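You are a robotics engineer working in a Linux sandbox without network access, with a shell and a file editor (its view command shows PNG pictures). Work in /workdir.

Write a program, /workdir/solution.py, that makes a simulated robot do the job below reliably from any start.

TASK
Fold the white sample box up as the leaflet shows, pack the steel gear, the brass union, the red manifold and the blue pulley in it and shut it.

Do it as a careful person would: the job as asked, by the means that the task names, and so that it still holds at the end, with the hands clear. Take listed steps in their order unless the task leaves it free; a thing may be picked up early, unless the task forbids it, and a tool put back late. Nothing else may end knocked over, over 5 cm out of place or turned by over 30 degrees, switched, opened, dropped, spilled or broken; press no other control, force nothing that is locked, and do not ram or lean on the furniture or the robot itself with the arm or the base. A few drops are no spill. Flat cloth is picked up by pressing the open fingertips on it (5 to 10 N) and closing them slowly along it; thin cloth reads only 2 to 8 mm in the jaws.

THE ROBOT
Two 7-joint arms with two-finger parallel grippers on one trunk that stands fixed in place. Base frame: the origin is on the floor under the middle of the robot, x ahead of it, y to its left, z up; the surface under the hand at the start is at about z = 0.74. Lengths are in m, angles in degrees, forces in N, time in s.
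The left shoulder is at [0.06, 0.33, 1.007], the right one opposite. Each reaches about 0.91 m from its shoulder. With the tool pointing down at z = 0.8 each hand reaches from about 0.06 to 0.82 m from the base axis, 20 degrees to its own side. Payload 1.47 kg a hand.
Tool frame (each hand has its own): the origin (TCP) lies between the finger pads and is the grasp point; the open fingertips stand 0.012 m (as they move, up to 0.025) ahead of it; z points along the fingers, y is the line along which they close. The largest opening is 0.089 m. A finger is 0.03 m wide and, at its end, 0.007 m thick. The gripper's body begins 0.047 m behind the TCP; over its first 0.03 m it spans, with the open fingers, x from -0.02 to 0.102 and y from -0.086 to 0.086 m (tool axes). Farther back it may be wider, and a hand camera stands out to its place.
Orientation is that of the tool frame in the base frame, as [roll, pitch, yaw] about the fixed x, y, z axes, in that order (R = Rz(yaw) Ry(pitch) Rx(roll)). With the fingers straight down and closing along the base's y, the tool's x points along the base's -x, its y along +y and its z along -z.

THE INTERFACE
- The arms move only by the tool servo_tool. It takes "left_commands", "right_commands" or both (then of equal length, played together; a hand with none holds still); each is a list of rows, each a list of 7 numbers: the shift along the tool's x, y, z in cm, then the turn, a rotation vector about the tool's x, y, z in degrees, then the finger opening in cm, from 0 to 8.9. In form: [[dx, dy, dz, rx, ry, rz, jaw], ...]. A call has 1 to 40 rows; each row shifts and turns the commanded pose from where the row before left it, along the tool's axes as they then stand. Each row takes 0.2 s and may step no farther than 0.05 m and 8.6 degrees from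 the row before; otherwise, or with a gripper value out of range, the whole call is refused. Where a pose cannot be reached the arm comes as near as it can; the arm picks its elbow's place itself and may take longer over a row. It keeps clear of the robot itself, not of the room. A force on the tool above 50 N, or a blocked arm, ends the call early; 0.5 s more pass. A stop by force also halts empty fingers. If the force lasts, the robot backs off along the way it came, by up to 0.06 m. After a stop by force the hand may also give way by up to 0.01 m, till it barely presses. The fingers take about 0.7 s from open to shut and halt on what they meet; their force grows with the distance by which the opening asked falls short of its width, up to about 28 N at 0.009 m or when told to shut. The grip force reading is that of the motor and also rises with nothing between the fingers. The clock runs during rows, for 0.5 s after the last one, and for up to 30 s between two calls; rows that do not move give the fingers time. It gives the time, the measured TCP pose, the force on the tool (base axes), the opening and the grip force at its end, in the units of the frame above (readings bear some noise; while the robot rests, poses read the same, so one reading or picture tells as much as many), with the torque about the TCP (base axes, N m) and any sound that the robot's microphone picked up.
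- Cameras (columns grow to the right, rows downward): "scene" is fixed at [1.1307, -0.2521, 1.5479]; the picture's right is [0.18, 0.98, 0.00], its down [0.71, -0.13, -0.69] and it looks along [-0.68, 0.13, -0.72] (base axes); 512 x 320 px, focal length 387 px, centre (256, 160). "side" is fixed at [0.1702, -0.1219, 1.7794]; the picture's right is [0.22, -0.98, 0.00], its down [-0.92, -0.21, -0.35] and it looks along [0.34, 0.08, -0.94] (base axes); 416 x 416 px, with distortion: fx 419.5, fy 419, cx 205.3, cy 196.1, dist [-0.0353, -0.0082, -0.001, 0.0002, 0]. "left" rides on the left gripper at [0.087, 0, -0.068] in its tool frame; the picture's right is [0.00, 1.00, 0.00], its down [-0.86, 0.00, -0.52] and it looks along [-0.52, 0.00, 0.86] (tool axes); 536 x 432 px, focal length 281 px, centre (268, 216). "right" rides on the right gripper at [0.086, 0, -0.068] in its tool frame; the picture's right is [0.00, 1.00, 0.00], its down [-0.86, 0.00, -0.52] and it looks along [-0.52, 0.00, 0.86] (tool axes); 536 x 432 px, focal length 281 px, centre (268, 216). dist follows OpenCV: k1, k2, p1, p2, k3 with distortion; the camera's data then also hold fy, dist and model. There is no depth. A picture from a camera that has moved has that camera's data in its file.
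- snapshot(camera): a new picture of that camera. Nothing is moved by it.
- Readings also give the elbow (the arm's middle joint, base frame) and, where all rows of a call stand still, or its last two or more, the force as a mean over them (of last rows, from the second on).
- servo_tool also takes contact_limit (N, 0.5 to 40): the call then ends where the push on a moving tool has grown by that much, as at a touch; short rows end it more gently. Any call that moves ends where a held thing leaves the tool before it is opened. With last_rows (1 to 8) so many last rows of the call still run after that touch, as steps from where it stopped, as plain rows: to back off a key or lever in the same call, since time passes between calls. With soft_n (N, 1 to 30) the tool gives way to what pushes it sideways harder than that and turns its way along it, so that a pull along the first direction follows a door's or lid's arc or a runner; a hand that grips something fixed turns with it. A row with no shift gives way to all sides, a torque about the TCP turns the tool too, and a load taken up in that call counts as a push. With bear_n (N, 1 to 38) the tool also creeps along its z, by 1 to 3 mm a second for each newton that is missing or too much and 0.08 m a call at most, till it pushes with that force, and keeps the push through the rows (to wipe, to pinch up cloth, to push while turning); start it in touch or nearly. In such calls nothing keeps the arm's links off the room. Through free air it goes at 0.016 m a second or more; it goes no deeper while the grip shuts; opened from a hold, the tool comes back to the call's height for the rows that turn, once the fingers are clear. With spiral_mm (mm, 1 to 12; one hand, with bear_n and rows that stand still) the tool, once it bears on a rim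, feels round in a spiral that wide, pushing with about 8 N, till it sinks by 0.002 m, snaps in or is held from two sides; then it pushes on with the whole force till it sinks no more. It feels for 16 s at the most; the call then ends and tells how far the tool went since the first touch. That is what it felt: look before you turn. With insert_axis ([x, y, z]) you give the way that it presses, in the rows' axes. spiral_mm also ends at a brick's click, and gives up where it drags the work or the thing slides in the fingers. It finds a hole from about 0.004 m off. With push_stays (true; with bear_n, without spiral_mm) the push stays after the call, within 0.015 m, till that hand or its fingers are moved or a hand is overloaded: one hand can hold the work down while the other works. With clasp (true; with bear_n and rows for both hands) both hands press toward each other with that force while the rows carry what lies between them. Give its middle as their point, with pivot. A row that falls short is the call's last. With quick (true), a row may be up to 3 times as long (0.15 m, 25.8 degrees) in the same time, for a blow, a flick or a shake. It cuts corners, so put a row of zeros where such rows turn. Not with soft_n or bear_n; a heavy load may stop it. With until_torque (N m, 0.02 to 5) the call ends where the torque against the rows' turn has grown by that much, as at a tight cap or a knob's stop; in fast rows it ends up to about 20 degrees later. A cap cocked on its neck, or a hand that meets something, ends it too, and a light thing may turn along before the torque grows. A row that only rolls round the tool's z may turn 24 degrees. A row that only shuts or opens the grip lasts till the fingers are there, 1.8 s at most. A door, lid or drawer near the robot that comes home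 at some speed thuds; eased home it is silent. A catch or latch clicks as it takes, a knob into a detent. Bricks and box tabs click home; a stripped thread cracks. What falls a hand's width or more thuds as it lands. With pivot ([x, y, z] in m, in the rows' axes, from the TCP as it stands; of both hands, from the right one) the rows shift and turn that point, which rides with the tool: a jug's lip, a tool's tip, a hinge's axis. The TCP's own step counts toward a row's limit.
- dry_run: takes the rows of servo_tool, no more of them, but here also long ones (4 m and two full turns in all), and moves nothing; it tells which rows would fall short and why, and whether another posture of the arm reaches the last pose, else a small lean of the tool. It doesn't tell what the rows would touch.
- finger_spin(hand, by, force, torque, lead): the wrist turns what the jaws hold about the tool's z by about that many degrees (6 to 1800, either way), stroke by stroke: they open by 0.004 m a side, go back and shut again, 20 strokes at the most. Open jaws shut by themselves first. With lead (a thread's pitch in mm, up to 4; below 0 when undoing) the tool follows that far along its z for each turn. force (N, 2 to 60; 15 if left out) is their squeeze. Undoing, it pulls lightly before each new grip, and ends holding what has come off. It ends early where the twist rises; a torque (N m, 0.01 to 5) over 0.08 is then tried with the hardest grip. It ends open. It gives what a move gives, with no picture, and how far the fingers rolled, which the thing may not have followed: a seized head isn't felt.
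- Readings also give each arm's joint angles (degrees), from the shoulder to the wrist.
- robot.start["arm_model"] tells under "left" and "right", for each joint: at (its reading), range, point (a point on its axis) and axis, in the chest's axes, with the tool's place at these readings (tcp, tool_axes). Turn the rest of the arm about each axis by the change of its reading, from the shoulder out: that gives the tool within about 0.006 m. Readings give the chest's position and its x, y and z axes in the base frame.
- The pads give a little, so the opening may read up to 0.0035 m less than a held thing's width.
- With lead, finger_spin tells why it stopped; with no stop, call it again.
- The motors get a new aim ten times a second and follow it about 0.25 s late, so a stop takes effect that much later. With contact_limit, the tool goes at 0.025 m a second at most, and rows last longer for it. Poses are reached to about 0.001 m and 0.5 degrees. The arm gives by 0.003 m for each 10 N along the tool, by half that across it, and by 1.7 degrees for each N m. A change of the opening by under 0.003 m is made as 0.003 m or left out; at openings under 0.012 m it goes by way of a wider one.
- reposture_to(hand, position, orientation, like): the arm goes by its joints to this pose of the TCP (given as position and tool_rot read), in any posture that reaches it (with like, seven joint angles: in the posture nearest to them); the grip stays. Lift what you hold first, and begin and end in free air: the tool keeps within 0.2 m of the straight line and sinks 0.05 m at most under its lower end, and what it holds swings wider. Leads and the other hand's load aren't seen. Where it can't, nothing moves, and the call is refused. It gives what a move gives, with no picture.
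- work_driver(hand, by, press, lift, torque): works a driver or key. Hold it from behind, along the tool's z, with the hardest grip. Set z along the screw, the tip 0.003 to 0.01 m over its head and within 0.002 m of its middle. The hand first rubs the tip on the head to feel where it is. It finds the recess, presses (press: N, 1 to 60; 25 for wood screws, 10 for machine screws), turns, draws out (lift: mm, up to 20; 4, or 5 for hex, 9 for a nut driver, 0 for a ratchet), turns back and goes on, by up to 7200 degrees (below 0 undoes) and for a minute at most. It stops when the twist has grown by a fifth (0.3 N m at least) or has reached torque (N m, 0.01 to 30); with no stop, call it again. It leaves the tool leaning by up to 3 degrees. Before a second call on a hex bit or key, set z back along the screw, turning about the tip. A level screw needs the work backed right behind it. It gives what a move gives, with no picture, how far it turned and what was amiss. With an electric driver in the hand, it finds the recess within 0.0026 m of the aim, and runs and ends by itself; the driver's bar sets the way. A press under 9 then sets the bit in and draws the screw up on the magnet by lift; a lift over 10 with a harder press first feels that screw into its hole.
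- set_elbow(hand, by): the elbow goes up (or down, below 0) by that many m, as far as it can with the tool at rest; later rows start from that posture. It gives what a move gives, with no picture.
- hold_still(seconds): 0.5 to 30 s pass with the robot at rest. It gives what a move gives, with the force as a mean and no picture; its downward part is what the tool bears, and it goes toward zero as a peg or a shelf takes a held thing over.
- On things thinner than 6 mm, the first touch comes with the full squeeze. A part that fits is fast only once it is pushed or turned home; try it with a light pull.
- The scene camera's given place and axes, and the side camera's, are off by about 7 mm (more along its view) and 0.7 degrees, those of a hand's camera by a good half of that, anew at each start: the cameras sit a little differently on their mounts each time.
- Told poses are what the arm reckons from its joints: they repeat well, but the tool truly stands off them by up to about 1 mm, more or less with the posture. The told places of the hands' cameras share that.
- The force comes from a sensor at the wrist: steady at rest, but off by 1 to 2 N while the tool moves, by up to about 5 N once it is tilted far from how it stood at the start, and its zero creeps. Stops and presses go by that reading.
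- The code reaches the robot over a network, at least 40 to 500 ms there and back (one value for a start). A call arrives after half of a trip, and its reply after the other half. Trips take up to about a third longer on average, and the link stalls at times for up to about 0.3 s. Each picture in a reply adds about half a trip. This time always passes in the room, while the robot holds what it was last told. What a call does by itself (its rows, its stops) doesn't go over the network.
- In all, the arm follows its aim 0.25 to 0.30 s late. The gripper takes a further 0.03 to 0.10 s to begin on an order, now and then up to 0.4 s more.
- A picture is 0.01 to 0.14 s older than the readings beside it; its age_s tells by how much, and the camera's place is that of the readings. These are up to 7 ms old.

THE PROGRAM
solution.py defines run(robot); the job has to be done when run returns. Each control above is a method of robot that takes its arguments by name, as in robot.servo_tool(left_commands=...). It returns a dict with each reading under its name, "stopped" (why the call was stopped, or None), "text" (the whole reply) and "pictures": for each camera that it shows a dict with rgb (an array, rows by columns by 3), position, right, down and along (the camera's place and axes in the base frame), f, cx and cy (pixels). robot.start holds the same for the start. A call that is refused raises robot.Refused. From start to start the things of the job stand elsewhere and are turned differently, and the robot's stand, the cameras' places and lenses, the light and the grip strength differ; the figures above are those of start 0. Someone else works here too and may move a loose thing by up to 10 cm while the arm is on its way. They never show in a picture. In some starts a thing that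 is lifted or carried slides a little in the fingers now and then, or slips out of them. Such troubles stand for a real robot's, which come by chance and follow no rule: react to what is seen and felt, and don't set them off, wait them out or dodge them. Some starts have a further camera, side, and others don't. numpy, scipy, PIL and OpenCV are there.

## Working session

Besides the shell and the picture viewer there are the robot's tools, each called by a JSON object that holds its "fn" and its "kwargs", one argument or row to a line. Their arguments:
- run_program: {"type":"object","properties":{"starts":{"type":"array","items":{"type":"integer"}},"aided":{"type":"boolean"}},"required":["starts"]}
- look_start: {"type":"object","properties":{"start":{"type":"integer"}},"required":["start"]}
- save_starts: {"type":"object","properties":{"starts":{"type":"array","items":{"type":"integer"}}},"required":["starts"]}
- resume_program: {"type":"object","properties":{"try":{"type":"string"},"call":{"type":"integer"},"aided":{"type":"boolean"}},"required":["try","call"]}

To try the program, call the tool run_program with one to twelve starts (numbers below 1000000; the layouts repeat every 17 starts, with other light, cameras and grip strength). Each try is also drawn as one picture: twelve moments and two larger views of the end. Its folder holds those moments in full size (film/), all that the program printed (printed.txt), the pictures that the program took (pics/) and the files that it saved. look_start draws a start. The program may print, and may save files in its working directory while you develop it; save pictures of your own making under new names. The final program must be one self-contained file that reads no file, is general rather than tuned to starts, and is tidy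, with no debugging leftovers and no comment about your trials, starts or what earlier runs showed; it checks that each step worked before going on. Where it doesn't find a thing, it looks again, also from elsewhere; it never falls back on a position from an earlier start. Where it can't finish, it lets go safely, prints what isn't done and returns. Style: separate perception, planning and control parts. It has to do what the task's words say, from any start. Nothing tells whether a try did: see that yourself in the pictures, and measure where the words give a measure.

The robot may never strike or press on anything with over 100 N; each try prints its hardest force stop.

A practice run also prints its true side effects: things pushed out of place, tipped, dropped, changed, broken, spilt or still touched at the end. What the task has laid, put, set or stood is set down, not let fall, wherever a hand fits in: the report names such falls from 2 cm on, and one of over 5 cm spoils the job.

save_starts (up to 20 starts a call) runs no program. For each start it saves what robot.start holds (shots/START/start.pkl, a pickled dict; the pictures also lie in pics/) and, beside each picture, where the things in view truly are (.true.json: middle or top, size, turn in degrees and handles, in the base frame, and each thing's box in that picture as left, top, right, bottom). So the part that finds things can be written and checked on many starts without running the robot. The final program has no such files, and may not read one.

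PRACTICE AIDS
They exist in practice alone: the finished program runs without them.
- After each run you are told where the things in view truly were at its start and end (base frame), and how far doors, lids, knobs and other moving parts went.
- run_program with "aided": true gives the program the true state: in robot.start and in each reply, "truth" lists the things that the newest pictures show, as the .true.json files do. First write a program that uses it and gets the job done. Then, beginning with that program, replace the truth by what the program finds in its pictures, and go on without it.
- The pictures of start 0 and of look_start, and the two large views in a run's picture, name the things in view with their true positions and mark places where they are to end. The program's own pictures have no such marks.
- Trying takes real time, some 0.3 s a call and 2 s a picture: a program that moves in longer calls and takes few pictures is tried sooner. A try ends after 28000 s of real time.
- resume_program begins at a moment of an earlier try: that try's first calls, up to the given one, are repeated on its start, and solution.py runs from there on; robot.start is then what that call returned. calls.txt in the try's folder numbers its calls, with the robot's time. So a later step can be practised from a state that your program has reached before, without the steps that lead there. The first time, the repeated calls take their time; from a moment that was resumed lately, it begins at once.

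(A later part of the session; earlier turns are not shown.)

```bash
cd /workdir; cat src/4_job.py
```

```text
# =============================================================================
# The job
# =============================================================================

def angles_between(name, low, high):
    return [{name: angle} for angle in np.arange(low, high + 1, 3.0)]


class Eyes:
    """Takes the hand cameras to where they see, and keeps what they have seen."""

    def __init__(self, robot, arms):
        self.robot, self.arms = robot, arms
        self.lenses = {hand: Lens() for hand in HANDS}
        self.box, self.table, self.parts = None, None, {}

    def view(self, hand):
        picture = self.robot.snapshot(camera=hand)['pictures'][hand]
        view = View(picture, self.lenses[hand], self.arms.pose(hand).jaw)
        if self.table:
            view.discount_beyond(self.table)
        return view

    def views_from(self, frame, **cameras):
        """Pictures with the cameras at these (x, y, height, heading) of the frame, the fingers down."""
        goals = {}
        for hand, (*point, heading) in cameras.items():
            R = frame.R @ tool(heading)
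            goal = Pose(frame.point(point) - R @ CAMERA_ON_TOOL, R, 0.0)
            aim = self.arms.aim[hand]
            over = Pose(vec(*goal.p[:2], max(goal.p[2], aim.p[2])), tool(heading_and_lean(aim.R)[0]), 0.0)
            goals[hand] = [self.arms.chains[hand].within_reach(pose) for pose in (over, goal)]
        try:
            self.arms.travel(goals, rest=3, leeway=0.1)
        except Trouble as trouble:
            print(f'on the way to look: {trouble}')
        self.arms.take_measured(*cameras)
        return [self.view(hand) for hand in cameras]

    def survey(self):
        """Finds the blank, the table and the parts, and how the cameras sit on the hands."""
        ground = Frame(0.52, 0, 0)
        views = self.views_from(ground, left=(0, 0.44, 0.39, 90), right=(0, -0.1, 0.39, 90))
        views += self.views_from(ground, right=(0, 0.08, 0.39, 90))
        views += self.views_from(ground, right=(0, -0.24, 0.39, -90))
        views += self.views_from(ground, left=(0, 0.14, 0.39, -90))
        box = search_box(views, Box(ground.moved(dy=0.05)), 0.22, 66, 0.01)
        box = fit_box(views, box, {}, list(self.lenses.values()))
        if agreement(views, box) < 0.7:
            raise Trouble('the flat box is not to be seen')
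        self.box, self.table = box, Table(views, box)
        self.arms.bounds = {hand: abs(end) + 0.005 for hand, end in self.table.ends.items()}
        self.note_parts(views)

    def note_parts(self, views):
        """Updates the parts that the views show, and returns their names."""
        seen = set()
        for name in KINDS:
            found = [part for view in views if (part := find_part(view, name, self.box, self.table))]
            if not found:
                continue
            seen.add(name)
            new, old = max(found, key=lambda part: part.fit), self.parts.get(name)
            is_half_hidden = (old and new.fit < old.fit - 0.15
                              and np.linalg.norm(new.frame.origin - old.frame.origin) < 0.015)
            if not is_half_hidden:
                self.parts[name] = new
        return seen

    def look_at_box(self, expected=None, unsure=(), across=0.0):
        """Measures the box anew. It should have the `expected` angles; `across` shifts the cameras sideways.

        Folds are only trusted from the planned viewpoints, so a box that has moved is looked at again.
        """
        box, found = self.box.folded(expected or {}), None
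        for height, aside in ((0.31, across), (0.33, across), (0.39, 0.03 - across)):
            views = self.views_from(box.frame, left=(aside, 0.41, height, 90), right=(aside, -0.23, height, -90))
            found = track_box(views, box, unsure) or found
            if found and (not unsure or found.frame.is_near(box.frame, 0.015, 4)):
                break
            box = box.placed((found or box).frame)
        if not found:
            raise Trouble('the box is not to be made out')
        self.box = found

    def box_is_still_there(self):
        return agreement([self.view(hand) for hand in HANDS], self.box) > 0.62

    def part_is_still_there(self, name):
        return still_shows(self.view('right'), self.parts[name], self.box)

    def look_for_part(self, name):
        """Looks over the table from several places, and into the box, till the part is seen."""
        ground, end = Frame(0, 0, 0), self.table.ends['right']
        x, y, _ = self.box.frame.origin
        for camera in ((x, -0.12, 0.39, 90), (x, y - 0.13, 0.31, -90), (x + 0.14, -0.06, 0.39, 90),
                       (x - 0.08, end + 0.2, 0.39, -90), (x + 0.2, end + 0.25, 0.39, 0), (x - 0.1, -0.16, 0.33, 90)):
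            if name in self.note_parts(self.views_from(ground, right=camera)):
                return
        raise Trouble(f'the {name} is not to be seen')

    def look_into_box(self):
        """Sees which parts lie in the box, and looks round for the others."""
        seen = self.note_parts(self.views_from(self.box.frame, right=(0, -0.13, 0.31, -90)))
        for name in KINDS:
            if name not in seen:
                with suppress(Trouble):
                    self.look_for_part(name)


class Job:
    """The steps in their order. Each is checked, and tried again where it has not worked."""

    TRIES = 5

    def __init__(self, robot):
        self.robot = robot
        self.arms = Arms(robot)
        self.eyes = Eyes(robot, self.arms)
        self.spot = None

    def angle(self, name):
        return self.eyes.box.angles[name]

    def withdraw(self):
        self.arms.withdraw(TABLE_HEIGHT + 0.13)

    def repeat(self, goal, is_done, act, check):
        """Acts and checks till the goal is reached."""
        for attempt in range(self.TRIES):
            if is_done():
                return
            try:
                act(attempt)
            except Trouble as trouble:
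                print(f'{goal}: {trouble}')
                self.withdraw()
            check()
        if not is_done():
            raise Trouble(f'{goal} did not work')

    def folder_over(self, places, at_spot=True):
        """Brings the hands over their places, which `places` tells for a folder, and sees the box still there."""
        for has_looked_again in (False, True):
            if at_spot:
                self.slide_to_spot(0.035, 10)
            folder = Folder(self.arms, self.eyes.box, self.eyes.table)
            folder.hover(places(folder))
            if has_looked_again or self.eyes.box_is_still_there():
                return folder
            folder.part_hands()
            self.eyes.look_at_box()

    def slide_to_spot(self, distance, angle):
        def places(folder):
            return folder.drag_places(self.spot)

        self.repeat('sliding the box', lambda: self.eyes.box.frame.is_near(self.spot, distance, angle),
                    lambda attempt: self.folder_over(places, at_spot=False).drag(self.spot), self.eyes.look_at_box)

    # ----- Carrying parts -----

    def obstacles(self, name):
        others = [part for part in self.eyes.parts.values() if part.name != name]
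        return others, obstacles(self.eyes.table, self.eyes.box, others)

    def lane(self, pose):
        """A pose on the way to or from a part at which the hand is clear of the leaflet and the wall."""
        x = min(pose.p[0], self.eyes.box.frame.origin[0], 0.5)
        return pose._replace(p=vec(x, max(pose.p[1], self.eyes.table.ends['right'] + 0.11), pose.p[2]))

    def plan_grasp(self, name):
        return choose_grasp(self.eyes.parts[name], self.obstacles(name)[1], self.eyes.table, self.arms.chains['right'])

    def go_over(self, name):
        """Brings the right hand over the part, looking again on arrival. Returns the grasp for it."""
        arms, eyes = self.arms, self.eyes
        for _ in range(3):
            if name not in eyes.parts:
                eyes.look_for_part(name)
            grasp = self.plan_grasp(name)
            over = raised(grasp.pose, HAND_HEIGHT)._replace(jaw=grasp.opening)
            way = [self.lane(arms.aim['right']), self.lane(over), over]
            arms.travel({'right': way}, {'right': [grasp.pose]}, rest=3)
            arms.take_measured('right')
            if name not in eyes.note_parts([eyes.view('right')]):
                del eyes.parts[name]
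                continue
            grasp = self.plan_grasp(name)
            if np.linalg.norm(grasp.pose.p[:2] - over.p[:2]) < 0.02:
                return grasp
        raise Trouble(f'the {name} is not found under the hand')

    def pick_up(self, name, grasp, goal):
        """Takes the part and lifts it, in a posture from which it can be carried to the goal."""
        arms, ready = self.arms, grasp.pose._replace(jaw=grasp.opening)
        arms.travel({'right': [raised(ready, HAND_HEIGHT), raised(ready, 0.028)]},
                    {'right': [ready, self.lane(ready), self.lane(goal), goal]}, rest=2)
        if not self.eyes.part_is_still_there(name):
            raise Trouble(f'the {name} is no longer under the hand')
        if arms.move({'right': [ready]}, contact_limit=5):
            raise Trouble(f'the fingers met something beside the {name}')
        arms.grip('right', 0.0)
        if arms.pose('right').jaw < 0.01:
            raise Trouble(f'the fingers missed the {name}')
        arms.carrying = True
        arms.shift('right', Z * carry_height(grasp.pose, self.eyes.box), step=0.02)

    def lower_at(self, pose):
        """Carries the part over the pose and lowers it till it stands. Tells whether it got all the way down."""
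        arms = self.arms
        way = carry_way(arms.aim['right'], pose._replace(jaw=0.0), self.eyes.box)
        arms.travel({'right': [self.lane(arms.aim['right']), self.lane(way[0])] + way}, rest=1)
        arms.touch('right', way[-1].p[2] - pose.p[2] + 0.005)
        if arms.pose('right').jaw < 0.01:
            raise Trouble('the part slipped out of the fingers')
        return arms.pose('right').p[2] < pose.p[2] + 0.013

    def release(self):
        self.arms.carrying = False
        self.arms.grip('right', max(self.arms.aim['right'].jaw, self.arms.pose('right').jaw + 0.01))

    def set_down(self, goal, taken_from):
        """Stands the part on its goal, or back where it came from if something is in the way there."""
        is_down = self.lower_at(goal)
        if not is_down:
            self.arms.shift('right', Z * (goal.p[2] + carry_height(goal, self.eyes.box) - self.arms.aim['right'].p[2]))
            self.lower_at(taken_from)
        self.release()
        self.arms.shift('right', Z * HAND_HEIGHT)
        if not is_down:
            raise Trouble('something is in the way where it should go')

    def carry(self, name, to_box):
        """Takes the part into the box, or else to a free place. Tells whether it went into the box."""
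        eyes = self.eyes
        try:
            grasp = self.go_over(name)
            part, is_packed = eyes.parts[name], to_box and grasp.is_plain
            others, points = self.obstacles(name)
            if is_packed:
                place, goal = choose_packing(name, grasp, others, eyes.box.frame)
            else:
                place, goal = choose_parking(part, grasp, others, points, eyes.table, self.arms.chains['right'],
                                             self.spot)
            self.pick_up(name, grasp, goal)
            self.set_down(goal, grasp.pose)
            eyes.parts[name] = part._replace(frame=place)
            return is_packed
        except Trouble as trouble:
            print(f'{name}: {trouble}')
            self.release()
            self.withdraw()
            eyes.parts.pop(name, None)
            eyes.look_at_box()
            eyes.look_for_part(name)
        return False

    def park_left(self):
        pose = self.eyes.box.frame.pose((0, 0.36, 0.24), Stance(tool(90)))
        self.arms.travel({'left': [self.arms.chains['left'].within_reach(pose)]}, leeway=0.1)

    # ----- The steps -----

    def is_out_of_the_way(self, name):
        part = self.eyes.parts.get(name)
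        return part and not in_the_way(part, self.spot) and not swept(part, self.eyes.box, self.spot)

    def make_room(self):
        """Chooses where to fold, takes parts out of the way and slides the blank there."""
        eyes = self.eyes
        eyes.survey()
        self.park_left()
        for name in KINDS:
            if name not in eyes.parts:
                eyes.look_for_part(name)
        self.spot = choose_spot(eyes.table, eyes.parts.values(), self.arms.chains, TABLE_HEIGHT)
        for name in KINDS:
            self.repeat(f'taking the {name} out of the way', lambda: self.is_out_of_the_way(name),
                        lambda attempt: self.carry(name, to_box=False), lambda: None)
        eyes.look_at_box()
        self.slide_to_spot(0.008, 3)

    def crease(self, name, least, top, seconds):
        """Folds a panel over to `top`, from where it springs back to `least` or a little more."""
        ears = [ear for ear in PANELS if PANELS[ear].parent == name and 'ear' in ear]

        def act(attempt):
            self.folder_over(lambda folder: folder.crease_places(name)).crease(name, top, seconds, attempt)

        def check():
            unsure = [angles_between(name, 0, 130)] + [angles_between(ear, -60, 30) for ear in ears]
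            expected = {name: least + 6, **dict.fromkeys(ears, -35)}
            self.eyes.look_at_box(expected, unsure, across=-0.06 * PANELS[name].outward[0])

        self.repeat(f'folding the {name}', lambda: self.angle(name) >= least, act, check)

    def fold_sides(self):
        for which in SIDES.values():
            self.crease(f'{which} side', 86, 156, 10)

    def fold_ears(self):
        for sy, top in ((-1, 166), (1, 160)):
            ears = {sx: f'{which} {ENDS[sy]} ear' for sx, which in SIDES.items()}

            def left_out():
                return [sx for sx, ear in ears.items() if self.angle(ear) < 50]

            def act(attempt):
                sides = left_out()
                self.folder_over(lambda folder: folder.ear_places(sides[0], sy)).sweep_ears(sides, sy, top, attempt)

            def check():
                self.eyes.look_at_box(dict.fromkeys(ears.values(), 85),
                                      [angles_between(ear, -60, 90) for ear in ears.values()])

            self.repeat(f'turning the {ENDS[sy]} ears in', lambda: not left_out(), act, check)

    def lock_front(self):
        sprung = [{'front wall': wall, 'wall top': 0.7 * roll, 'inner wall': 0.3 * roll}
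                  for wall in range(0, 56, 5) for roll in range(0, 121, 10)]

        def act(attempt):
            self.folder_over(Folder.front_places).lock_front(attempt)

        def check():
            has_clicked = self.arms.clicks >= 2
            self.eyes.look_at_box(LOCKED, [] if has_clicked else [[LOCKED] + sprung])

        self.repeat('locking the front wall', lambda: self.eyes.box.is_locked(), act, check)

    def crease_lid(self):
        """The wings must stand a little past square, to slip in. The flap is left springy, as it holds the lid."""
        for which in SIDES.values():
            self.crease(f'{which} wing', 91, 159, 10)
        self.crease('flap', 44, 108, 0)

    def lift_lid(self):
        def act(attempt):
            self.folder_over(Folder.lift_places, at_spot=self.angle('back wall') < 3).lift_lid(62 + 3 * attempt)

        def check():
            unsure = [angles_between('back wall', 0, 54), angles_between('lid', -9, 30)]
            self.eyes.look_at_box({'back wall': 30}, unsure)

        self.repeat('creasing the back wall', lambda: self.angle('back wall') > 18, act, check)

    def is_in_box(self, name):
        return name in self.eyes.parts and self.eyes.box.holds(self.eyes.parts[name].frame.origin)

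    def pack_part(self, name):
        """Sets the part down in the box. One that has slipped in stays there only if the fingers cannot get at it."""
        for _ in range(2 * self.TRIES):
            if self.carry(name, to_box=True) or self.is_in_box(name) and self.plan_grasp(name).room < 0.002:
                return
        raise Trouble(f'the {name} does not get into the box')

    def pack(self):
        def left_out():
            return [name for name in KINDS if not self.is_in_box(name)]

        def act(attempt):
            for name in left_out():
                self.pack_part(name)

        def check():
            self.eyes.look_at_box()
            self.eyes.look_into_box()

        self.repeat('packing the parts', lambda: not left_out(), act, check)

    def shut(self):
        """Once the lid has been bent over it no longer takes the back wall along, so that is not tried twice."""
        shut = {'back wall': 89, 'lid': 92, 'flap': 88}
        ajar = [{'back wall': wall, 'lid': lid, 'flap': 60} for wall in range(10, 91, 5) for lid in range(0, 86, 5)]

        def act(attempt):
            folder = self.folder_over(Folder.shut_places, at_spot=False)
            folder.swing_lid_up()
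            folder.shut_lid()

        self.repeat('bringing the lid down', lambda: self.angle('lid') > 30, act,
                    lambda: self.eyes.look_at_box(shut, [[shut] + ajar]))
        if self.angle('back wall') + self.angle('lid') < 174:
            raise Trouble('the lid has sprung open')

    def run(self):
        steps = [('laying the blank ready', self.make_room), ('folding the sides up', self.fold_sides),
                 ('turning the ears in', self.fold_ears), ('locking the front wall', self.lock_front),
                 ('creasing the wings and the flap', self.crease_lid), ('lifting the lid', self.lift_lid),
                 ('packing the parts', self.pack), ('shutting the lid', self.shut)]
        for index, (_, step) in enumerate(steps):
            try:
                step()
            except (Trouble, self.robot.Refused) as trouble:
                print(f'Stopped: {trouble}. Not done: {", ".join(what for what, _ in steps[index:])}.')
                self.withdraw()
                return
        print('The box is folded, packed and shut.')


def run(robot):
    Job(robot).run()
```

```bash
cd /workdir; cat src/3_control.py
```

```text
# =============================================================================
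# Control
# =============================================================================

class Arms:
    """Moves both hands to poses in the base frame and reads what they feel."""

    MOST_GIVE = 0.031  # an arm that is held much farther from its aim counts as blocked

    def __init__(self, robot):
        self.robot, self.state = robot, robot.start
        chest = np.array(self.state['chest position'])
        self.chains = {hand: Chain(hand, self.state['arm_model'][hand], chest) for hand in HANDS}
        self.aim = {hand: self.pose(hand) for hand in HANDS}
        self.bounds = dict.fromkeys(HANDS, 0.45)
        self.pressing, self.carrying, self.clicks = set(), False, 0

    def pose(self, hand):
        R = Rotation.from_euler('xyz', self.state[f'{hand}_tool_rot'], degrees=True).as_matrix()
        return Pose(np.array(self.state[f'{hand}_position']), R, np.clip(self.state[f'{hand}_width'], 0, WIDEST))

    def tip(self, hand, at=(0, 0, 0)):
        p, R, jaw = self.pose(hand)
        return p + R @ (at + Z * tip_depth(jaw))

    def force(self, hand):
        return np.array(self.state[f'{hand}_ft_force'])

    def joints(self, hand):
        return np.array(self.state[f'{hand}_joint angles'])

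    def give(self, hand, force):
        return self.chains[hand].give(self.joints(hand)) @ force

    def note(self, reply):
        self.state = reply
        self.clicks += str(reply.get('heard', '')).count('click')

    def take_measured(self, *hands):
        """Counts further moves from where these hands are."""
        for hand in hands:
            self.aim[hand] = self.pose(hand)._replace(jaw=self.aim[hand].jaw)

    def subdivide(self, goals, step):
        """Equally long lists of poses through the goals, fine enough for one row each."""
        paths = {hand: [self.aim[hand]] for hand in goals}
        for k in range(max(len(poses) for poses in goals.values())):
            legs = {hand: (paths[hand][-1], poses[min(k, len(poses) - 1)]) for hand, poses in goals.items()}
            count = int(max(max(np.linalg.norm(b.p - a.p) / step, np.linalg.norm(turn_between(a.R, b.R)) / 8)
                            for a, b in legs.values())) + 1
            for hand, (a, b) in legs.items():
                swing = turn_between(a.R, b.R)
                paths[hand] += [Pose(a.p + t * (b.p - a.p), a.R @ turn(swing, t), a.jaw + t * (b.jaw - a.jaw))
                                for t in np.arange(1, count + 1) / count]
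        return {hand: path[1:] for hand, path in paths.items()}

    def rows(self, hand, poses):
        rows = []
        for pose in poses:
            p, R, _ = self.aim[hand]
            row = [*(100 * (pose.p - p) @ R), *turn_between(R, pose.R), 100 * np.clip(pose.jaw, 0, WIDEST)]
            rows.append([round(float(value), 5) for value in row])
            self.aim[hand] = pose
        return rows

    def is_free(self, hand):
        return (hand not in self.pressing and np.linalg.norm(self.force(hand)) < 5
                and np.linalg.norm(self.pose(hand).p - self.aim[hand].p) < 0.004)

    def clear_rows(self, hand, poses):
        """How many of the poses to go through before seeing to the elbow, which is swung in when it is time."""
        def count():
            return self.chains[hand].poses_within(self.joints(hand), poses, self.bounds[hand] + 0.01)
        if not self.is_free(hand):
            return len(poses)
        if count() < min(2, len(poses)):
            self.swing_elbow(hand, poses[:10])
        return max(count(), 2)

    def move(self, goals, step=0.04, rest=0, resumes=3, **options):
        """Takes each hand through its list of poses. Tells whether a contact limit ended the move."""
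        paths = {hand: path + path[-1:] * rest for hand, path in self.subdivide(goals, step).items()}
        while any(paths.values()):
            count = min(self.clear_rows(hand, path[:40]) for hand, path in paths.items())
            commands = {f'{hand}_commands': self.rows(hand, path[:count]) for hand, path in paths.items()}
            self.note(self.robot.servo_tool(**commands, **options))
            stop = self.state['stopped']
            if stop:
                self.take_measured(*paths)
                if 'contact_limit' in options and 'changed' in stop:
                    return True
                if 'held thing' in stop and self.carrying:
                    raise Trouble('the part slipped out of the fingers')
                if 'held thing' not in stop or not resumes:
                    raise Trouble(stop)
                row = re.search(r'row (\d+)', stop)
                done = int(row.group(1)) - 1 if row else 0
                remaining = {hand: path[min(done, len(path) - 1):] for hand, path in paths.items()}
                return self.move(remaining, step * 1.01, 0, resumes - 1, **options)
            paths = {hand: path[count:] for hand, path in paths.items()}
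        return False

    def shift(self, hand, by, **options):
        return self.move({hand: [self.aim[hand]._replace(p=self.aim[hand].p + by)]}, **options)

    def grip(self, hand, jaw):
        self.move({hand: [self.aim[hand]._replace(jaw=jaw)]})

    def wait(self, seconds):
        self.note(self.robot.hold_still(seconds=seconds))

    def travel(self, goals, onward=None, rest=0, leeway=0.015):
        """Moves through free air, first swinging an elbow aside if the way, or the poses `onward`, call for that."""
        routes = {}
        for hand, poses in goals.items():
            chain, joints = self.chains[hand], self.joints(hand)
            routes[hand] = chain.route(self.aim[hand], chain.heading(joints), poses)
            ahead = chain.route(self.aim[hand], chain.heading(joints), poses + (onward[hand] if onward else []))
            if not self.carrying:
                self.swing_elbow(hand, ahead[::-2][::-1])
        self.move(routes, step=0.02 if self.carrying else 0.04, rest=rest)
        for hand in goals:
            if np.linalg.norm(self.pose(hand).p - self.aim[hand].p) > leeway:
                self.wait(1)
                missed = np.linalg.norm(self.pose(hand).p - self.aim[hand].p)
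                self.take_measured(hand)
                if missed > leeway:
                    raise Trouble(f'the {hand} hand does not get to its place')

    def swing_elbow(self, hand, poses):
        """Takes the posture that suits these poses, with the hand staying where it is."""
        p, R, _ = self.aim[hand]
        orientation = Rotation.from_matrix(R).as_euler('xyz', degrees=True)
        for joints in self.chains[hand].swivel_for(self.joints(hand), poses, self.bounds[hand]):
            try:
                self.note(self.robot.reposture_to(hand=hand, position=p.tolist(), orientation=orientation.tolist(),
                                                  like=joints.tolist()))
            except self.robot.Refused:
                return
            if self.state['stopped']:
                self.take_measured(hand)
                raise Trouble(self.state['stopped'])

    def touch(self, hand, depth, limit=3):
        """Lowers the hand till it meets something. Tells whether it did."""
        return self.shift(hand, -Z * depth, contact_limit=limit)

    def bear(self, forces, rounds=2):
        """Sets the force that each of these hands feels, by way of its give."""
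        for _ in range(rounds):
            shifts = {hand: limited(self.give(hand, self.force(hand) - force), 0.009) for hand, force in forces.items()}
            self.move({hand: [self.aim[hand]._replace(p=self.aim[hand].p + by)] for hand, by in shifts.items()}, rest=1)

    def hold_down(self, hand, depth, force):
        """Presses on what lies under the hand till it feels that force, and keeps pressing."""
        if not self.touch(hand, depth):
            raise Trouble(f'the {hand} hand finds nothing to hold down')
        self.pressing.add(hand)
        give = np.linalg.norm(self.give(hand, force))
        way, force = self.give(hand, force) / give, force * min(1, self.MOST_GIVE / give)
        error = 0 * Z
        for _ in range(2):
            self.shift(hand, limited(self.give(hand, error), 0.004), step=0.004, rest=6, push_stays=True,
                       bear_n=float(force @ way), insert_axis=(-way @ self.aim[hand].R).tolist())
            error = self.force(hand) - force
            if np.linalg.norm(error) < 2:
                break
        self.aim[hand] = self.aim[hand]._replace(p=self.pose(hand).p - self.give(hand, self.force(hand)))

    def let_go(self, hand, height):
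        """Takes a pressing hand off without dragging what is under it."""
        self.pressing.discard(hand)
        here = self.pose(hand)._replace(R=self.aim[hand].R, jaw=self.aim[hand].jaw)
        self.move({hand: [here, here, raised(here, height)]}, rest=2)
        self.take_measured(hand)

    def withdraw(self, ceiling):
        """Lifts both hands straight up to that height, the pressing one last."""
        for hand in sorted(HANDS, key=lambda hand: hand in self.pressing):
            height = ceiling - self.tip(hand)[2]
            with suppress(Trouble):
                if hand in self.pressing:
                    self.let_go(hand, max(height, 0.02))
                elif height > 0:
                    self.shift(hand, Z * height, rest=2)
                    self.take_measured(hand)


def up_from(outward, angle):
    """Along a panel that is folded up by the angle, and across it toward its inner face."""
    return outward * cos(angle) + Z * sin(angle), Z * cos(angle) - outward * sin(angle)


class Folder:
    """The two-handed moves that fold the box. Points and stances are given in the box's frame."""

    HOVER = 0.1

    def __init__(self, arms, box, table):
        self.arms, self.box, self.frame, self.table = arms, box, box.frame, table

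    def poses(self, points, stance):
        return [self.frame.pose(point, stance) for point in points]

    def go(self, hand, points, stance, **options):
        return self.arms.move({hand: self.poses(points, stance)}, **options)

    def tip(self, hand, stance):
        return self.frame.local(self.arms.tip(hand, stance.at))

    def force(self, hand):
        return self.arms.force(hand) @ self.frame.R

    def shift(self, hand, by, **options):
        return self.arms.shift(hand, self.frame.R @ by, **options)

    def hover(self, places):
        """Brings each hand, by way of its own end of the box, over the first of the places where it will work."""
        def over(hand, aside, height):
            (x, y, _), stance = places[hand][0]
            return self.poses([vec(x, y + aside * OWN_SIDE[hand], height)], stance)
        ready = {hand: over(hand, 0, self.HOVER) for hand in places}
        work = {hand: [self.frame.pose(*place) for place in places[hand]] for hand in places}
        self.arms.travel({hand: over(hand, 0.11, self.HOVER + 0.02) for hand in places},
                         {hand: ready[hand] + work[hand] for hand in places})
        self.arms.travel(ready, work, rest=1)

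    def part_hands(self):
        """Takes hands that are over the box apart, each toward its own end."""
        self.arms.travel({hand: [aim._replace(p=aim.p + self.frame.R @ Y * 0.11 * OWN_SIDE[hand] + Z * 0.02)]
                          for hand, aim in self.arms.aim.items()}, leeway=0.1)

    def hold(self, hand, point, stance, force, brace=0 * Z):
        """Holds the box down, braced sideways against the push that the other hand will give it."""
        self.go(hand, [point + Z * 0.016], stance)
        self.arms.hold_down(hand, 0.024, Z * force - self.frame.R @ brace)

    # ----- The flat blank -----

    DRAG = {'right': (vec(0, -0.03, 0), Stance(tool(-90), WIDEST)),
            'left': (vec(0, 0.24, 0), Stance(tool(90), WIDEST))}

    def drag_places(self, goal):
        return {hand: [(point, stance), (self.frame.local(goal.point(point)), stance)]
                for hand, (point, stance) in self.DRAG.items()}

    def drag(self, goal):
        """Slides the blank to the goal under both hands."""
        arms = self.arms
        arms.move({hand: self.poses([point + Z * 0.014], stance) for hand, (point, stance) in self.DRAG.items()})
        for hand in HANDS:
            if not arms.touch(hand, 0.022):
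                raise Trouble('the blank is not felt under the fingers')
        arms.bear(dict.fromkeys(HANDS, 9 * Z))
        goal, paths = beyond(self.frame, goal), {}
        for hand, (p, R, jaw) in arms.aim.items():
            paths[hand] = [Pose(frame.point(self.frame.local(p)), frame.R @ self.frame.R.T @ R, jaw)
                           for frame in slide_path(self.frame, goal, 6)[1:]]
        arms.move(paths, step=0.009, rest=1)
        arms.bear(dict.fromkeys(HANDS, 9 * Z), rounds=1)
        arms.move({hand: [raised(aim, 0.08)] for hand, aim in arms.aim.items()})

    # ----- Creasing one panel -----

    PRIES = ((11.5, 0), (14, -0.0007), (9, 0.0007), (12, -0.0012))  # push and change of height, try after try

    def pry(self, name, hinge, length, attempt):
        """Lifts a flat panel by pressing a pad on its cut edge and swinging that edge up."""
        crease, outward = CREASES[name], PANELS[name].outward
        hand, stance = crease.folder, pad(crease.heading, outward, 8, 0.05)
        push, leeway = self.PRIES[attempt % len(self.PRIES)]
        hinge = hinge + crease.pry_at
        outside = (hinge + outward * (length + 0.009)) * (1, 1, 0)
        self.go(hand, [outside + Z * 0.008], stance)
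        table_beyond = self.table.inside(self.frame.point(hinge + outward * length))
        if table_beyond > 0.022 and self.arms.touch(hand, 0.011, limit=2):
            hinge[2], preload = self.tip(hand, stance)[2], Z * (0.002 - leeway)
        else:
            hinge[2], preload = (0.0008 if table_beyond > -0.008 else -0.002) + leeway, 0 * Z
        self.go(hand, [outside + Z * hinge[2] - preload, hinge + outward * (length - 0.004) - preload], stance,
                step=0.004, rest=1)
        for _ in range(4):
            force = self.force(hand)
            missing = push - force @ outward
            if abs(missing) < 2:
                break
            ease = np.clip(force[2] + 0.5, -2, 5) * 0.0004 * (missing < 4)
            self.shift(hand, Z * ease - outward * np.clip(missing * 0.0007, -0.003, 0.005), step=0.004, rest=1)
        edge = self.tip(hand, stance)
        hinge = vec(*(edge - outward * length)[:2], hinge[2])
        p, R, jaw = self.arms.aim[hand]
        aimed = self.frame.local(p + R @ (stance.at + Z * tip_depth(jaw))) - hinge
        radius, aside = aimed @ outward, aimed - outward * (aimed @ outward)
        lifted = 0
        for angle in (8, 18, 32, 46, 58):
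            self.go(hand, [hinge + aside + radius * up_from(outward, angle)[0]], stance, step=0.004, rest=1)
            arm = self.tip(hand, stance) - hinge
            arm = outward * (arm @ outward) + Z * arm[2]
< truncated lines 301-328 >
...= behind._replace(p=behind.p + self.frame.R @ outward * 0.014 - Z * 0.001)
        self.arms.move({hand: [raised(behind, 0.065 - panel.length * sin(first) + 0.01), behind]})
        angles = [*np.arange(first, top - 4, 11), top + 5 * (top > 125)]
        self.arms.move({hand: [pushing(angle) for angle in angles]}, step=0.01, rest=2)
        for _ in range(6):
            arm = self.tip(hand, narrow) - hinge
            angle = np.degrees(np.arctan2(arm[2], arm @ outward) + CARD / 2 / panel.length)
            if angle > top - 1 or np.linalg.norm(self.force(hand)) > 32:
                break
            self.shift(hand, 0.002 * up_from(outward, angle)[1], rest=3)
        if seconds:
            self.arms.wait(seconds)
        back = [pushing(angle) for angle in np.arange(top - 8, 0.55 * top - 10, -14)]
        self.arms.move({hand: back + [raised(back[-1], 0.06)]})

    def crease(self, name, top, seconds, attempt):
        """Holds the box down and folds one panel: pried up first if it lies flat."""
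        crease, panel, start = CREASES[name], PANELS[name], self.box.angles[name]
        self.hold(crease.holder, crease.hold_at, crease.hold_stance, 34, 7 * panel.outward)
        if start < 15:
            self.pry(name, panel.hinge, panel.length, attempt)
        self.overfold(name, start, top, seconds)
        self.arms.let_go(crease.holder, self.HOVER)
        self.part_hands()

    @staticmethod
    def crease_places(name):
        crease, panel = CREASES[name], PANELS[name]
        edge = panel.hinge + crease.pry_at + panel.outward * (panel.length + 0.009)
        folded = panel.hinge + crease.push_at + panel.length * up_from(panel.outward, 150)[0]
        return {crease.holder: [(crease.hold_at, crease.hold_stance)],
                crease.folder: [(edge, pad(crease.heading, panel.outward, 8, 0.05)),
                                (folded, pad(crease.heading, panel.outward, 12, 0.05))]}

    # ----- The ears -----

    @staticmethod
    def behind_ear(sx, sy, angle, gap=0.0):
        """Where shut fingers touch an ear that is turned in by the angle."""
        along, outer = vec(-sx * sin(angle), sy * cos(angle), 0), vec(sx * cos(angle), sy * sin(angle), 0)
        finger = abs(outer[0]) * (0.0125 if angle < 90 else 0.011) + abs(outer[1]) * 0.015
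        radius = 0.038 if 40 <= angle <= 130 else 0.044
        return vec(sx * 0.092, sy * 0.0932, 0.016) + radius * along + (CARD / 2 + finger + gap) * outer

    def ear_places(self, sx, sy):
        sweeper, holder = ('left', 'right') if sy > 0 else ('right', 'left')
        return {holder: [(vec(0, -0.04 * sy, 0), Stance(tool(-90 * sy, -90 * sy, 22), 0.05))],
                sweeper: [(self.behind_ear(sx, sy, angle, 0.012), Stance(tool(90 * sy))) for angle in (-45, 60, 160)]}

    def ease_side(self, hand, sx, sy):
        """Presses a side outward from within. The ears of one that leans in catch on the flat walls."""
        inside, outside = (vec(sx * x, sy * 0.055, 0.036) for x in (0.06, 0.092))
        stance = Stance(tool(90 * sy))
        self.arms.travel({hand: self.poses([inside + Z * 0.06], stance)}, {hand: self.poses([outside], stance)})
        self.go(hand, [inside, outside, inside, inside + Z * 0.06], stance, step=0.012)

    def sweep_ears(self, sides, sy, top, attempt):
        """Sweeps the ears at one end far into the box, so that they spring back to square."""
        (holder, held), (sweeper, swept) = self.ear_places(sides[0], sy).items()
        stance = swept[0][1]
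        self.hold(holder, *held[0], 28)
        for sx in sides:
            if attempt or self.box.angles[f'{SIDES[sx]} side'] > 91.5:
                self.ease_side(sweeper, sx, sy)
            start = self.behind_ear(sx, sy, -48, 0.012)
            self.arms.travel({sweeper: self.poses([start + Z * 0.08], stance)},
                             {sweeper: [self.frame.pose(*place) for place in self.ear_places(sx, sy)[sweeper]]})
            self.go(sweeper, [start], stance)
            if self.go(sweeper, [self.behind_ear(sx, sy, a) for a in range(-45, 46, 15)], stance, contact_limit=7):
                self.go(sweeper, [start], stance)
                raise Trouble('an ear catches on the wall')
            inward, back = (*range(60, top, 15), top), range(top, top - 86, -17)
            self.go(sweeper, [self.behind_ear(sx, sy, a) for a in inward], stance, step=0.01, rest=1)
            self.go(sweeper, [self.behind_ear(sx, sy, a) for a in back], stance, step=0.01)
            self.shift(sweeper, Z * 0.08)
        self.arms.let_go(holder, self.HOVER)
        self.part_hands()

    # ----- The front wall -----

    @staticmethod
    def on_inner_wall(wall, roll, radius):
        """A point on the inner wall's outer face, the front wall at `wall` and the two bent by `roll`."""
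        along, inward = up_from(-Y, wall + roll)
        return PANELS['front wall'].hinge + 0.0545 * up_from(-Y, wall)[0] + radius * along - CARD / 2 * inward

    def lift_front(self):
        """Raises the front wall and the pried-up inner wall to about half way."""
        self.go('right', [vec(0, -0.213, 0.06), vec(0, -0.213, 0.0035)], pad(0, -Y, 20, 0.05))
        poses = []
        for wall in (0, 8, 18, 30, 45, 60, 72):
            stance = pad(0, -Y, 20 - max(wall - 40, 0) / 2, 0.05)
            poses.append(self.frame.pose(self.on_inner_wall(wall, 26, 0.052) + 0.014 * stance.R[:, 2], stance))
        self.arms.move({'right': poses}, step=0.006, rest=1)
        edge = self.on_inner_wall(45, 20, 0.052)
        self.go('right', [edge + 0.012 * stance.R[:, 2], edge + vec(0, -0.005, 0.025)], stance)

    def roll_front(self):
        """Pushes the front wall upright and its inner wall over till that lies level."""
        stance = Stance(tool(0), 0.0, (0, -0.006, 0))
        self.go('right', [vec(0, -0.199, 0.11), vec(0, -0.199, 0.045)], stance)
        self.go('right', [self.on_inner_wall(a, 30, 0.052) + vec(0, -0.007, -0.021) for a in (40, 55)], stance,
                step=0.01)
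        path = [(75, 35), (90, 35), (92, 45), (92, 60), (92, 75), (92, 90)]
        self.go('right', [self.on_inner_wall(*angles, 0.032) for angles in path], stance, step=0.006, rest=1)
        self.arms.move({'right': [self.astride(-12, 0.032, -0.108)]}, step=0.003, rest=2)
        self.arms.move({'right': [self.astride(5, 0.036, -0.103)]}, step=0.004, rest=1)

    def raise_front(self, wall):
        """Pushes a front wall whose inner wall is rolled over already upright again."""
        stance, poses = pad(0, -Y, 30, 0.05), []
        for angle in np.linspace(wall - 12, 90, 8):
            along, inward = up_from(-Y, angle)
            tip = 0.054 * along + 0.012 * stance.R[:, 2] if angle < 60 else 0.042 * along
            poses.append(self.frame.pose(PANELS['front wall'].hinge + tip - CARD / 2 * inward, stance))
        self.arms.move({'right': [raised(poses[0], 0.07)] + poses}, step=0.008, rest=1)

    def astride(self, angle, radius, behind):
        """Jaws across the upright front wall: one pad at `behind`, one on the inner wall as it points down."""
        tip = vec(0, -0.0898, 0.0526) + radius * up_from(Y, -angle)[0] + CARD / 2 * up_from(Y, -angle)[1]
        jaw = tip[1] - behind
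        return self.frame.pose(tip, Stance(tool(0), jaw, (0, -jaw / 2, 0)))

    def tuck_front(self):
        """Folds the inner wall down and squeezes it against the front wall."""
        arms = self.arms
        for angle, radius in ((20, 0.036), (35, 0.04), (45, 0.045), (57, 0.046), (62, 0.051)):
            arms.move({'right': [self.astride(angle, radius, -0.0985)]}, step=0.004, rest=1)
            if np.linalg.norm(arms.force('right')) > 18:
                raise Trouble('the inner wall does not go down')
        height = 0.007
        for jaw in (0.027, 0.022, 0.017, 0.013, 0.0) + (0.022, 0.0) * 4:
            self.go('right', [vec(0, -0.0985 + max(jaw, 0.009) / 2, height)], Stance(tool(0), jaw), step=0.002,
                    rest=2 if jaw else 8)
            is_tucked = arms.pose('right').jaw < 0.012
            if is_tucked and not jaw:
                break
            height += np.clip(self.force('right')[2] + 2, -2, 6) * 0.0004
        self.go('right', [vec(0, -0.0932, height)], Stance(tool(0), 0.04), rest=2)
        self.shift('right', Z * 0.08)
        if not is_tucked:
            raise Trouble('the inner wall is not squeezed home')

    def press_tabs(self, x):
        """Presses on the top of the front wall, which sends the tabs into their slots."""
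        self.go('right', [vec(x, -0.088, 0.09), vec(x, -0.088, 0.062)], Stance(tool(0)))
        if self.arms.touch('right', 0.015):
            for force in (8, 12, 16, 22, 28):
                if self.arms.clicks < 2:
                    self.arms.bear({'right': force * Z}, rounds=1)
        self.arms.let_go('right', 0.05)

    def front_places(self):
        places = self.crease_places('inner wall')
        places['right'] += [(vec(0, -0.213, 0), pad(0, -Y, 20, 0.05)), (vec(0, -0.205, 0.11), Stance(tool(0))),
                            (vec(0, -0.205, 0.04), Stance(tool(0))), (vec(0, -0.093, 0.01), Stance(tool(0)))]
        return places

    def lock_front(self, attempt):
        crease, angles = CREASES['inner wall'], self.box.angles
        wall, roll = angles['front wall'], angles['wall top'] + angles['inner wall']
        self.hold(crease.holder, crease.hold_at, crease.hold_stance, 34, -5 * Y)
        if wall + roll < 12:
            self.pry('inner wall', vec(0, -0.151, 0), 0.052, attempt)
        if wall < 20:
            self.lift_front()
        if roll < 80:
            self.roll_front()
        else:
            self.raise_front(wall)
        self.tuck_front()
        for x in (0, 0.05, -0.05):
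            self.press_tabs(x)
            if self.arms.clicks >= 2:
                break
        self.arms.let_go(crease.holder, self.HOVER)
        self.part_hands()

    # ----- The lid -----

    IN_TRAY = (vec(0, 0.02, 0), Stance(tool(0, -90, 20)))
    ON_FRONT_WALL = (vec(0, -0.093, 0.048), Stance(tool(-90, -90, 15)))
    LID_PUSHER = Stance(tool(90, 90, 25), 0.0, (-0.015, 0, 0))
    TUCKER = Stance(tool(-90, -90, 15), 0.0, (-0.015, 0, 0))
    BEFORE_FLAP = vec(0, -0.14, 0.085)

    @staticmethod
    def on_lid(wall, lid, radius):
        """A point in the lid's plane, the back wall at `wall` and the lid bent on by `lid`."""
        back = PANELS['back wall']
        return back.hinge + back.length * up_from(Y, wall)[0] + radius * up_from(Y, wall + lid)[0]

    def on_flap(self, wall, lid, flap, jaw, radius=0.021, pull=0.0):
        """The point and stance of jaws round the flap."""
        tip = self.on_lid(wall, lid, 0.184 + pull) + radius * up_from(Y, wall + lid + flap)[0]
        return tip, Stance(tool(0, -90, wall + lid + flap - 90), jaw)

    def lift_places(self):
        wall, lid, flap = (self.box.angles[name] for name in ('back wall', 'lid', 'flap'))
        return {'right': [self.IN_TRAY], 'left': [self.on_flap(wall, lid, flap, 0.03, 0.08),
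                                                  self.on_flap(wall, lid, flap, 0.0), self.on_flap(62, 0, flap, 0.0)]}

    def lift_lid(self, top):
        """Creases the back wall by lifting the lid at its flap, pulled taut so that its own crease stays straight."""
        wall, lid, flap = (self.box.angles[name] for name in ('back wall', 'lid', 'flap'))

        def way(walls, lid, *grip, **pull):
            return [self.frame.pose(*self.on_flap(angle, lid, flap + 3, *grip, **pull)) for angle in walls]

        self.hold('right', *self.IN_TRAY, 32, -4 * Y)
        self.arms.move({'left': way([wall], lid, 0.03, 0.08) + way([wall], lid, 0.03)})
        self.arms.move({'left': way([wall], lid, 0.0)}, rest=3)
        if self.arms.pose('left').jaw > CARD / 3:
            self.arms.move({'left': way(np.linspace(wall + lid, top, 9), 0, 0.0, pull=0.005)}, step=0.012, rest=1)
            wall, lid = 0.48 * top, 0
            self.arms.move({'left': way(np.linspace(top, wall, 5), lid, 0.0)}, step=0.012, rest=1)
        self.arms.move({'left': way([wall], lid, 0.04) + way([wall], lid, 0.04, 0.09)})
        self.arms.let_go('right', self.HOVER)

    def push_lid(self, path, step=0.015):
        """Pushes the lid from outside through these (back wall, lid, radius) settings."""
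        points = []
        for wall, lid, radius in path:
            point = self.on_lid(wall, lid, radius) - CARD / 2 * up_from(Y, wall + lid)[1]
            points.append(point + 0.025 * self.LID_PUSHER.R[:, 2] * (wall + lid < 60))
        self.go('left', points, self.LID_PUSHER, step=step, rest=1)

    def shut_places(self):
        pushed = [vec(0, 0.41, 0), self.on_lid(10, 0, 0.183), self.on_lid(90, 20, 0.13), self.on_lid(90, 90, 0.13)]
        tucked = [self.BEFORE_FLAP, vec(0, -0.084, 0.066), self.BEFORE_FLAP]
        return {'right': [self.ON_FRONT_WALL] + [(point, self.TUCKER) for point in tucked],
                'left': [(point, self.LID_PUSHER) for point in pushed]}

    def swing_lid_up(self):
        """Raises the back wall from under the lid, the right hand holding the box."""
        self.hold('right', *self.ON_FRONT_WALL, 15)
        self.go('left', [vec(0, 0.39, 0.12), vec(0, 0.365, 0.02)], self.LID_PUSHER)
        self.push_lid([(10, 0, 0.183), (15, 4, 0.183), (20, 8, 0.183), (28, 12, 0.183), (36, 14, 0.183),
                       (44, 15, 0.18), (54, 15, 0.16), (64, 15, 0.15), (74, 15, 0.14), (84, 15, 0.135),
                       (90, 20, 0.13), (90, 32, 0.13)])
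        self.arms.let_go('right', 0.02)

    def tuck_flap(self):
        """Steers the flap behind the front wall while the lid comes down."""
        self.push_lid([(90, 66, 0.13)], step=0.005)
        points = []
        for flap in range(50, 101, 10):
            along, inward = up_from(Y, 158 + flap)
            points.append(self.on_lid(90, 68, 0.183) + 0.044 * along - CARD / 2 * inward + 0.012 * self.TUCKER.R[:, 2])
        self.go('right', points + [vec(0, -0.0835, 0.066)], self.TUCKER, step=0.005, rest=1)
        self.push_lid([(90, lid, 0.13) for lid in (70, 73, 76, 79)], step=0.004)
        self.go('right', [self.BEFORE_FLAP], self.TUCKER)

    def press_lid(self):
        """Presses the lid down. Tells whether it got level before it bore on anything."""
        for lid in (82, 84, 86, 87, 88, 89, 90, 91):
            self.push_lid([(90, lid, 0.13)], step=0.004)
            if self.force('left')[2] > 10:
                break
        return self.tip('left', self.LID_PUSHER)[2] < 0.054

    def shut_lid(self):
        """Brings the lid down and presses it home, keeping a hand on it till the flap is in."""
        self.go('right', [self.BEFORE_FLAP], self.TUCKER)
        self.push_lid([(90, lid, 0.13) for lid in (40, 48, 56, 62)], step=0.01)
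        for _ in range(4):
            self.tuck_flap()
            if self.press_lid():
                break
        self.shift('left', Z * 0.015, rest=1)
        self.shift('left', vec(0, 0.05, 0.1))
```

```bash
cd /workdir; cat dev.py; cat dev_resume.py; cat tools/ed.py; cat tools/lg.sh; ls runs | tail -30
```

```text
# ---------------- development harness (not part of the program) ----------------
import sys as _sys, pickle as _pickle, time as _time, traceback as _tb
_AB={'right side':'far side','left side':'near side','right lid wing':'far wing','left lid wing':'near wing','lid flap':'flap',
     'right front ear':'far front ear','left front ear':'near front ear','right back ear':'far back ear','left back ear':'near back ear'}
_short=lambda n:''.join(w[0] for w in n.split()).upper().replace('F','f',1) if n.startswith('far') else ''.join(w[0] for w in n.split()).upper()
class _Spy:
    def __init__(s,robot):
        s.r=robot; s.Refused=robot.Refused; s.start=_prepare(robot) if '_prepare' in globals() else robot.start; s.seen={}; s.fresh=set(); s.f=open('log.txt','w'); s.job=None; s.t=0; s.n=0; s.looks=[]; s.q=[]; s.take(robot.start)
    def take(s,r):
        s.fresh=set()
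        for t in r.get('truth') or []:
            n=t['name'].replace('white sample box ',''); n=_AB.get(n,n); o=s.seen.get(n)
            if o and 'centre' in t and 'now' not in t and np.linalg.norm(np.subtract(o['centre'],t['centre']))>0.02 and not (s.job and s.job.arms.carrying): s.log('   MOVED',n,o['centre'],t['centre'],o.get('yaw'),t.get('yaw'))
            s.seen[n]=t; s.fresh.add(n)
    def log(s,*a): print(*a,file=s.f); s.f.flush()
    def frame(s):
        b=s.seen.get('white sample box')
        return Frame(*b['centre'][:2],b['yaw']) if b else None
    def angles(s): return ' '.join(f"{_short(n)}{'=' if n in s.fresh else '~'}{t['now']:.0f}" for n,t in s.seen.items() if abs(t.get('now',0))>0.5)
    def __getattr__(s,name):
        def call(**k):
            r=getattr(s.r,name)(**k); s.take(r); s.n+=1
            if name=='snapshot': s.log(s.n,'snap',k['camera']); return r
            if name=='dry_run': return r
            s.t=r['time']; F=s.frame() or Frame(0,0,0); fr=_sys._getframe(1); w=[]
            while fr and len(w)<2:
                if fr.f_code.co_name not in ('move','go','clear_rows','shift','<lambda>','act','wrapped','push_lid'): w.append(fr.f_code.co_name)
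                fr=fr.f_back
            hs=[h for h in HANDS if h+'_commands' in k or k.get('hand')==h]; txt=''
            for h in hs:
                R=Rotation.from_euler('xyz',r[h+'_tool_rot'],degrees=True).as_matrix(); tip=np.array(r[h+'_position'])+R[:,2]*tip_depth(min(max(r[h+'_width'],0),.089)); q=np.array(r[h+'_joint angles']); c=s.job.arms.chains[h]
                txt+=' |%s %s F%s w%.0f o%.0f s%.0f'%(h[0],np.round(F.local(tip)*1000,1).tolist(),np.round(np.array(r[h+'_ft_force'])@F.R,1).tolist(),r[h+'_width']*1000,1000*(s.job.arms.bounds[h]-c.outermost(q)) if h=='right' else 0,c.slack(q))
            for h in HANDS:
                if h not in hs and h in s.job.arms.pressing and w[0] in ('pry','tuck_front','lift_lid'): txt+=' H%s'%np.round(np.array(r[h+'_ft_force'])@F.R).astype(int).tolist()
            s.q.append((s.n,w[0],{h:(r[h+'_position'],r[h+'_tool_rot'],r[h+'_width'],r[h+'_joint angles']) for h in HANDS},k))
            ex=[l for l in r['text'].split('\n') if 'short' in l or 'heard' in l]
            s.log(s.n,'%.0f'%s.t,'<'.join(w),txt.replace(', ',' '),'|',*np.round(F.origin[:2]*1000).astype(int),F.yaw,s.angles(),'STOP '+r['stopped'][:90] if r['stopped'] else '',*ex)
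            return r
        return call
def _wrap(cls,name,after):
    old=getattr(cls,name)
    def wrapped(self,*a,**k):
        try: return old(self,*a,**k)
        finally: after(self,*a,**k)
    setattr(cls,name,wrapped)
_views=[]
def run(robot):
    spy=_Spy(robot); job=spy.job=Job(spy); t0=_time.time(); views=[]
    _print=print
    def say(*a): spy.log('##',*a); _print(*a)
    globals()['print']=lambda *a,**k:_print(*a,**k) if k else say(*a)
    oldview=Eyes.view
    def view(self,hand):
        v=oldview(self,hand); views.append((spy.n,hand,self.arms.pose(hand).jaw)); return v
    Eyes.view=view
    def looked(e,*a,**k):
        if not e.box: return
        b=e.box; F=spy.frame(); d=(b.frame.origin-F.origin)[:2]*1000 if F else np.zeros(2)
        spy.log('## look %.0f %.0f %.1f err %.1f %.1f %.1f'%(*b.frame.origin[:2]*1000,b.frame.yaw,*d,b.frame.yaw-(F.yaw if F else 0)),' '.join('%s %.0f/%s%.0f'%(_short(n),v,'' if n in spy.fresh else '~',spy.seen.get(n,{}).get('now',np.nan)) for n,v in b.angles.items() if v))
        spy.looks.append(dict(n=spy.n,views=list(views),args=a,frame=(*b.frame.origin[:2],b.frame.yaw),angles=b.angles,truth=dict(spy.seen),lens={h:(l.mount,l.table_colour) for h,l in e.lenses.items()})); views.clear()
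    _wrap(Eyes,'look_at_box',looked); _wrap(Eyes,'survey',looked)
    def parts(e,*a):
        spy.log('## parts',*['%s %s %.0f fit %.2f;'%(n.split()[1],np.round((p.frame.origin-spy.seen[n]['centre'])[:2]*1000,1).tolist() if n in spy.seen else p.frame.origin.round(3),0 if KINDS[n].is_round or n not in spy.seen else (p.frame.yaw-spy.seen[n]['yaw']+90)%180-90,p.fit) for n,p in e.parts.items()])
    _wrap(Eyes,'note_parts',parts)
    oldag=agreement
    def ag(v,b):
        a=oldag(v,b); spy.log('   agreement %.2f'%a); return a
    globals()['agreement']=ag
    oldbs=still_shows
    def bs(v,p,b):
        m=part_silhouette(v,p.name,p.frame)>0; spy.log('   bare %.2f coloured %.2f'%(v.table[m].mean(),coloured_like(v,p.name,b)[m].mean()),p.name); return oldbs(v,p,b)
    globals()['still_shows']=bs
    oldspot=choose_spot
    def spot(t,*a):
        f=oldspot(t,*a); spy.log('## spot',f.origin.round(3),f.yaw,'edge %.3f'%t.outline[:,0].min(),t.ends); return f
    globals()['choose_spot']=spot
    import os; spy.log('## cwd',os.getcwd())
    try: _dev(job) if '_dev' in globals() else job.run()
    except Exception: say(_tb.format_exc()[-900:])
    say('t %.0f calls %d real %.0f'%(spy.t,spy.n,_time.time()-t0),spy.angles())
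    _pickle.dump(dict(looks=spy.looks,q=spy.q),open('dev.pkl','wb'))


def _prepare(robot):
    st=_pickle.load(open('/workdir/shots/%s/start.pkl'%_RUN.split('start')[1],'rb')); return {**st,**robot.start}
def _restore(job,k):
    """Eyes as they were after look k of the run."""
    import glob,json
    d=_pickle.load(open(f'/workdir/runs/{_RUN}/dev.pkl','rb')); e=job.eyes; L0,L=d['looks'][0],d['looks'][k]
    for h,(m,c) in L['lens'].items(): e.lenses[h].mount=m; e.lenses[h].table_colour=c
    pics=sorted((p for p in glob.glob(f'/workdir/runs/{_RUN}/pics/*.png') if '/000_' not in p),key=lambda p:int(p.split('/')[-1].split('_')[0])); V=[]
    for (n,h,jaw),p in zip(L0['views'],pics):
        c=json.load(open(p[:-4]+'.json')); c['rgb']=cv2.imread(p)[...,::-1].copy(); V.append(View(c,e.lenses[h],jaw))
    e.table=Table(V,Box(Frame(*L0['frame']))); e.box=Box(Frame(*L['frame']),L['angles']); job.spot=e.box.frame
    job.arms.bounds={h:abs(v)+0.005 for h,v in e.table.ends.items()}
    for n in KINDS:
        t=L['truth'].get(n)
        if t: e.parts[n]=Part(n,Frame(*t['centre'][:2],t['yaw']),0.5)
    if e.box.is_locked(): job.arms.clicks=2
    job.robot.seen={**L['truth'],**job.robot.seen}
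import glob
def rep(old,new,count=1):
    hits=[(f,open(f).read()) for f in sorted(glob.glob('/workdir/src/*.py'))]
    hits=[(f,s) for f,s in hits if old in s]
    assert len(hits)==1 and (count==0 or hits[0][1].count(old)==count),(len(hits),[s.count(old) for f,s in hits],old[:80])
    f,s=hits[0]; open(f,'w').write(s.replace(old,new))
def between(start,end,new):
    hits=[(f,open(f).read()) for f in sorted(glob.glob('/workdir/src/*.py'))]
    hits=[(f,s) for f,s in hits if start in s]
    assert len(hits)==1 and hits[0][1].count(start)==1,(len(hits),start)
    f,s=hits[0]; i=s.index(start); j=s.index(end,i+len(start)) if end else len(s); open(f,'w').write(s[:i]+new+s[j:])
#!/bin/bash
# lg.sh run from to [width]: compact log lines
awk -v a=$2 -v b=$3 '{ if ($1+0>0) n=$1+0; if (n>=a && n<=b) print }' /workdir/runs/$1/log.txt | sed -E 's/STOP stopped in row [0-9]+ \((left|right) hand\): the force on the tool changed.*/TOUCH/; s/ [a-zA-Z]+~-?[0-9]+//g; s/ o[0-9-]+ s([2-9][0-9])//g' | grep -v ' snap ' | cut -c1-${4:-200}
045_start0
045_start10
045_start12
045_start14
045_start15
045_start2
045_start3
045_start5
045_start6
045_start8
046_start14
046_start18
046_start20
046_start21
046_start22
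046_start23
046_start24
046_start27
046_start28
046_start32
047_start11
047_start17
047_start19
047_start25
047_start26
047_start29
047_start30
047_start31
047_start33
047_start7
```

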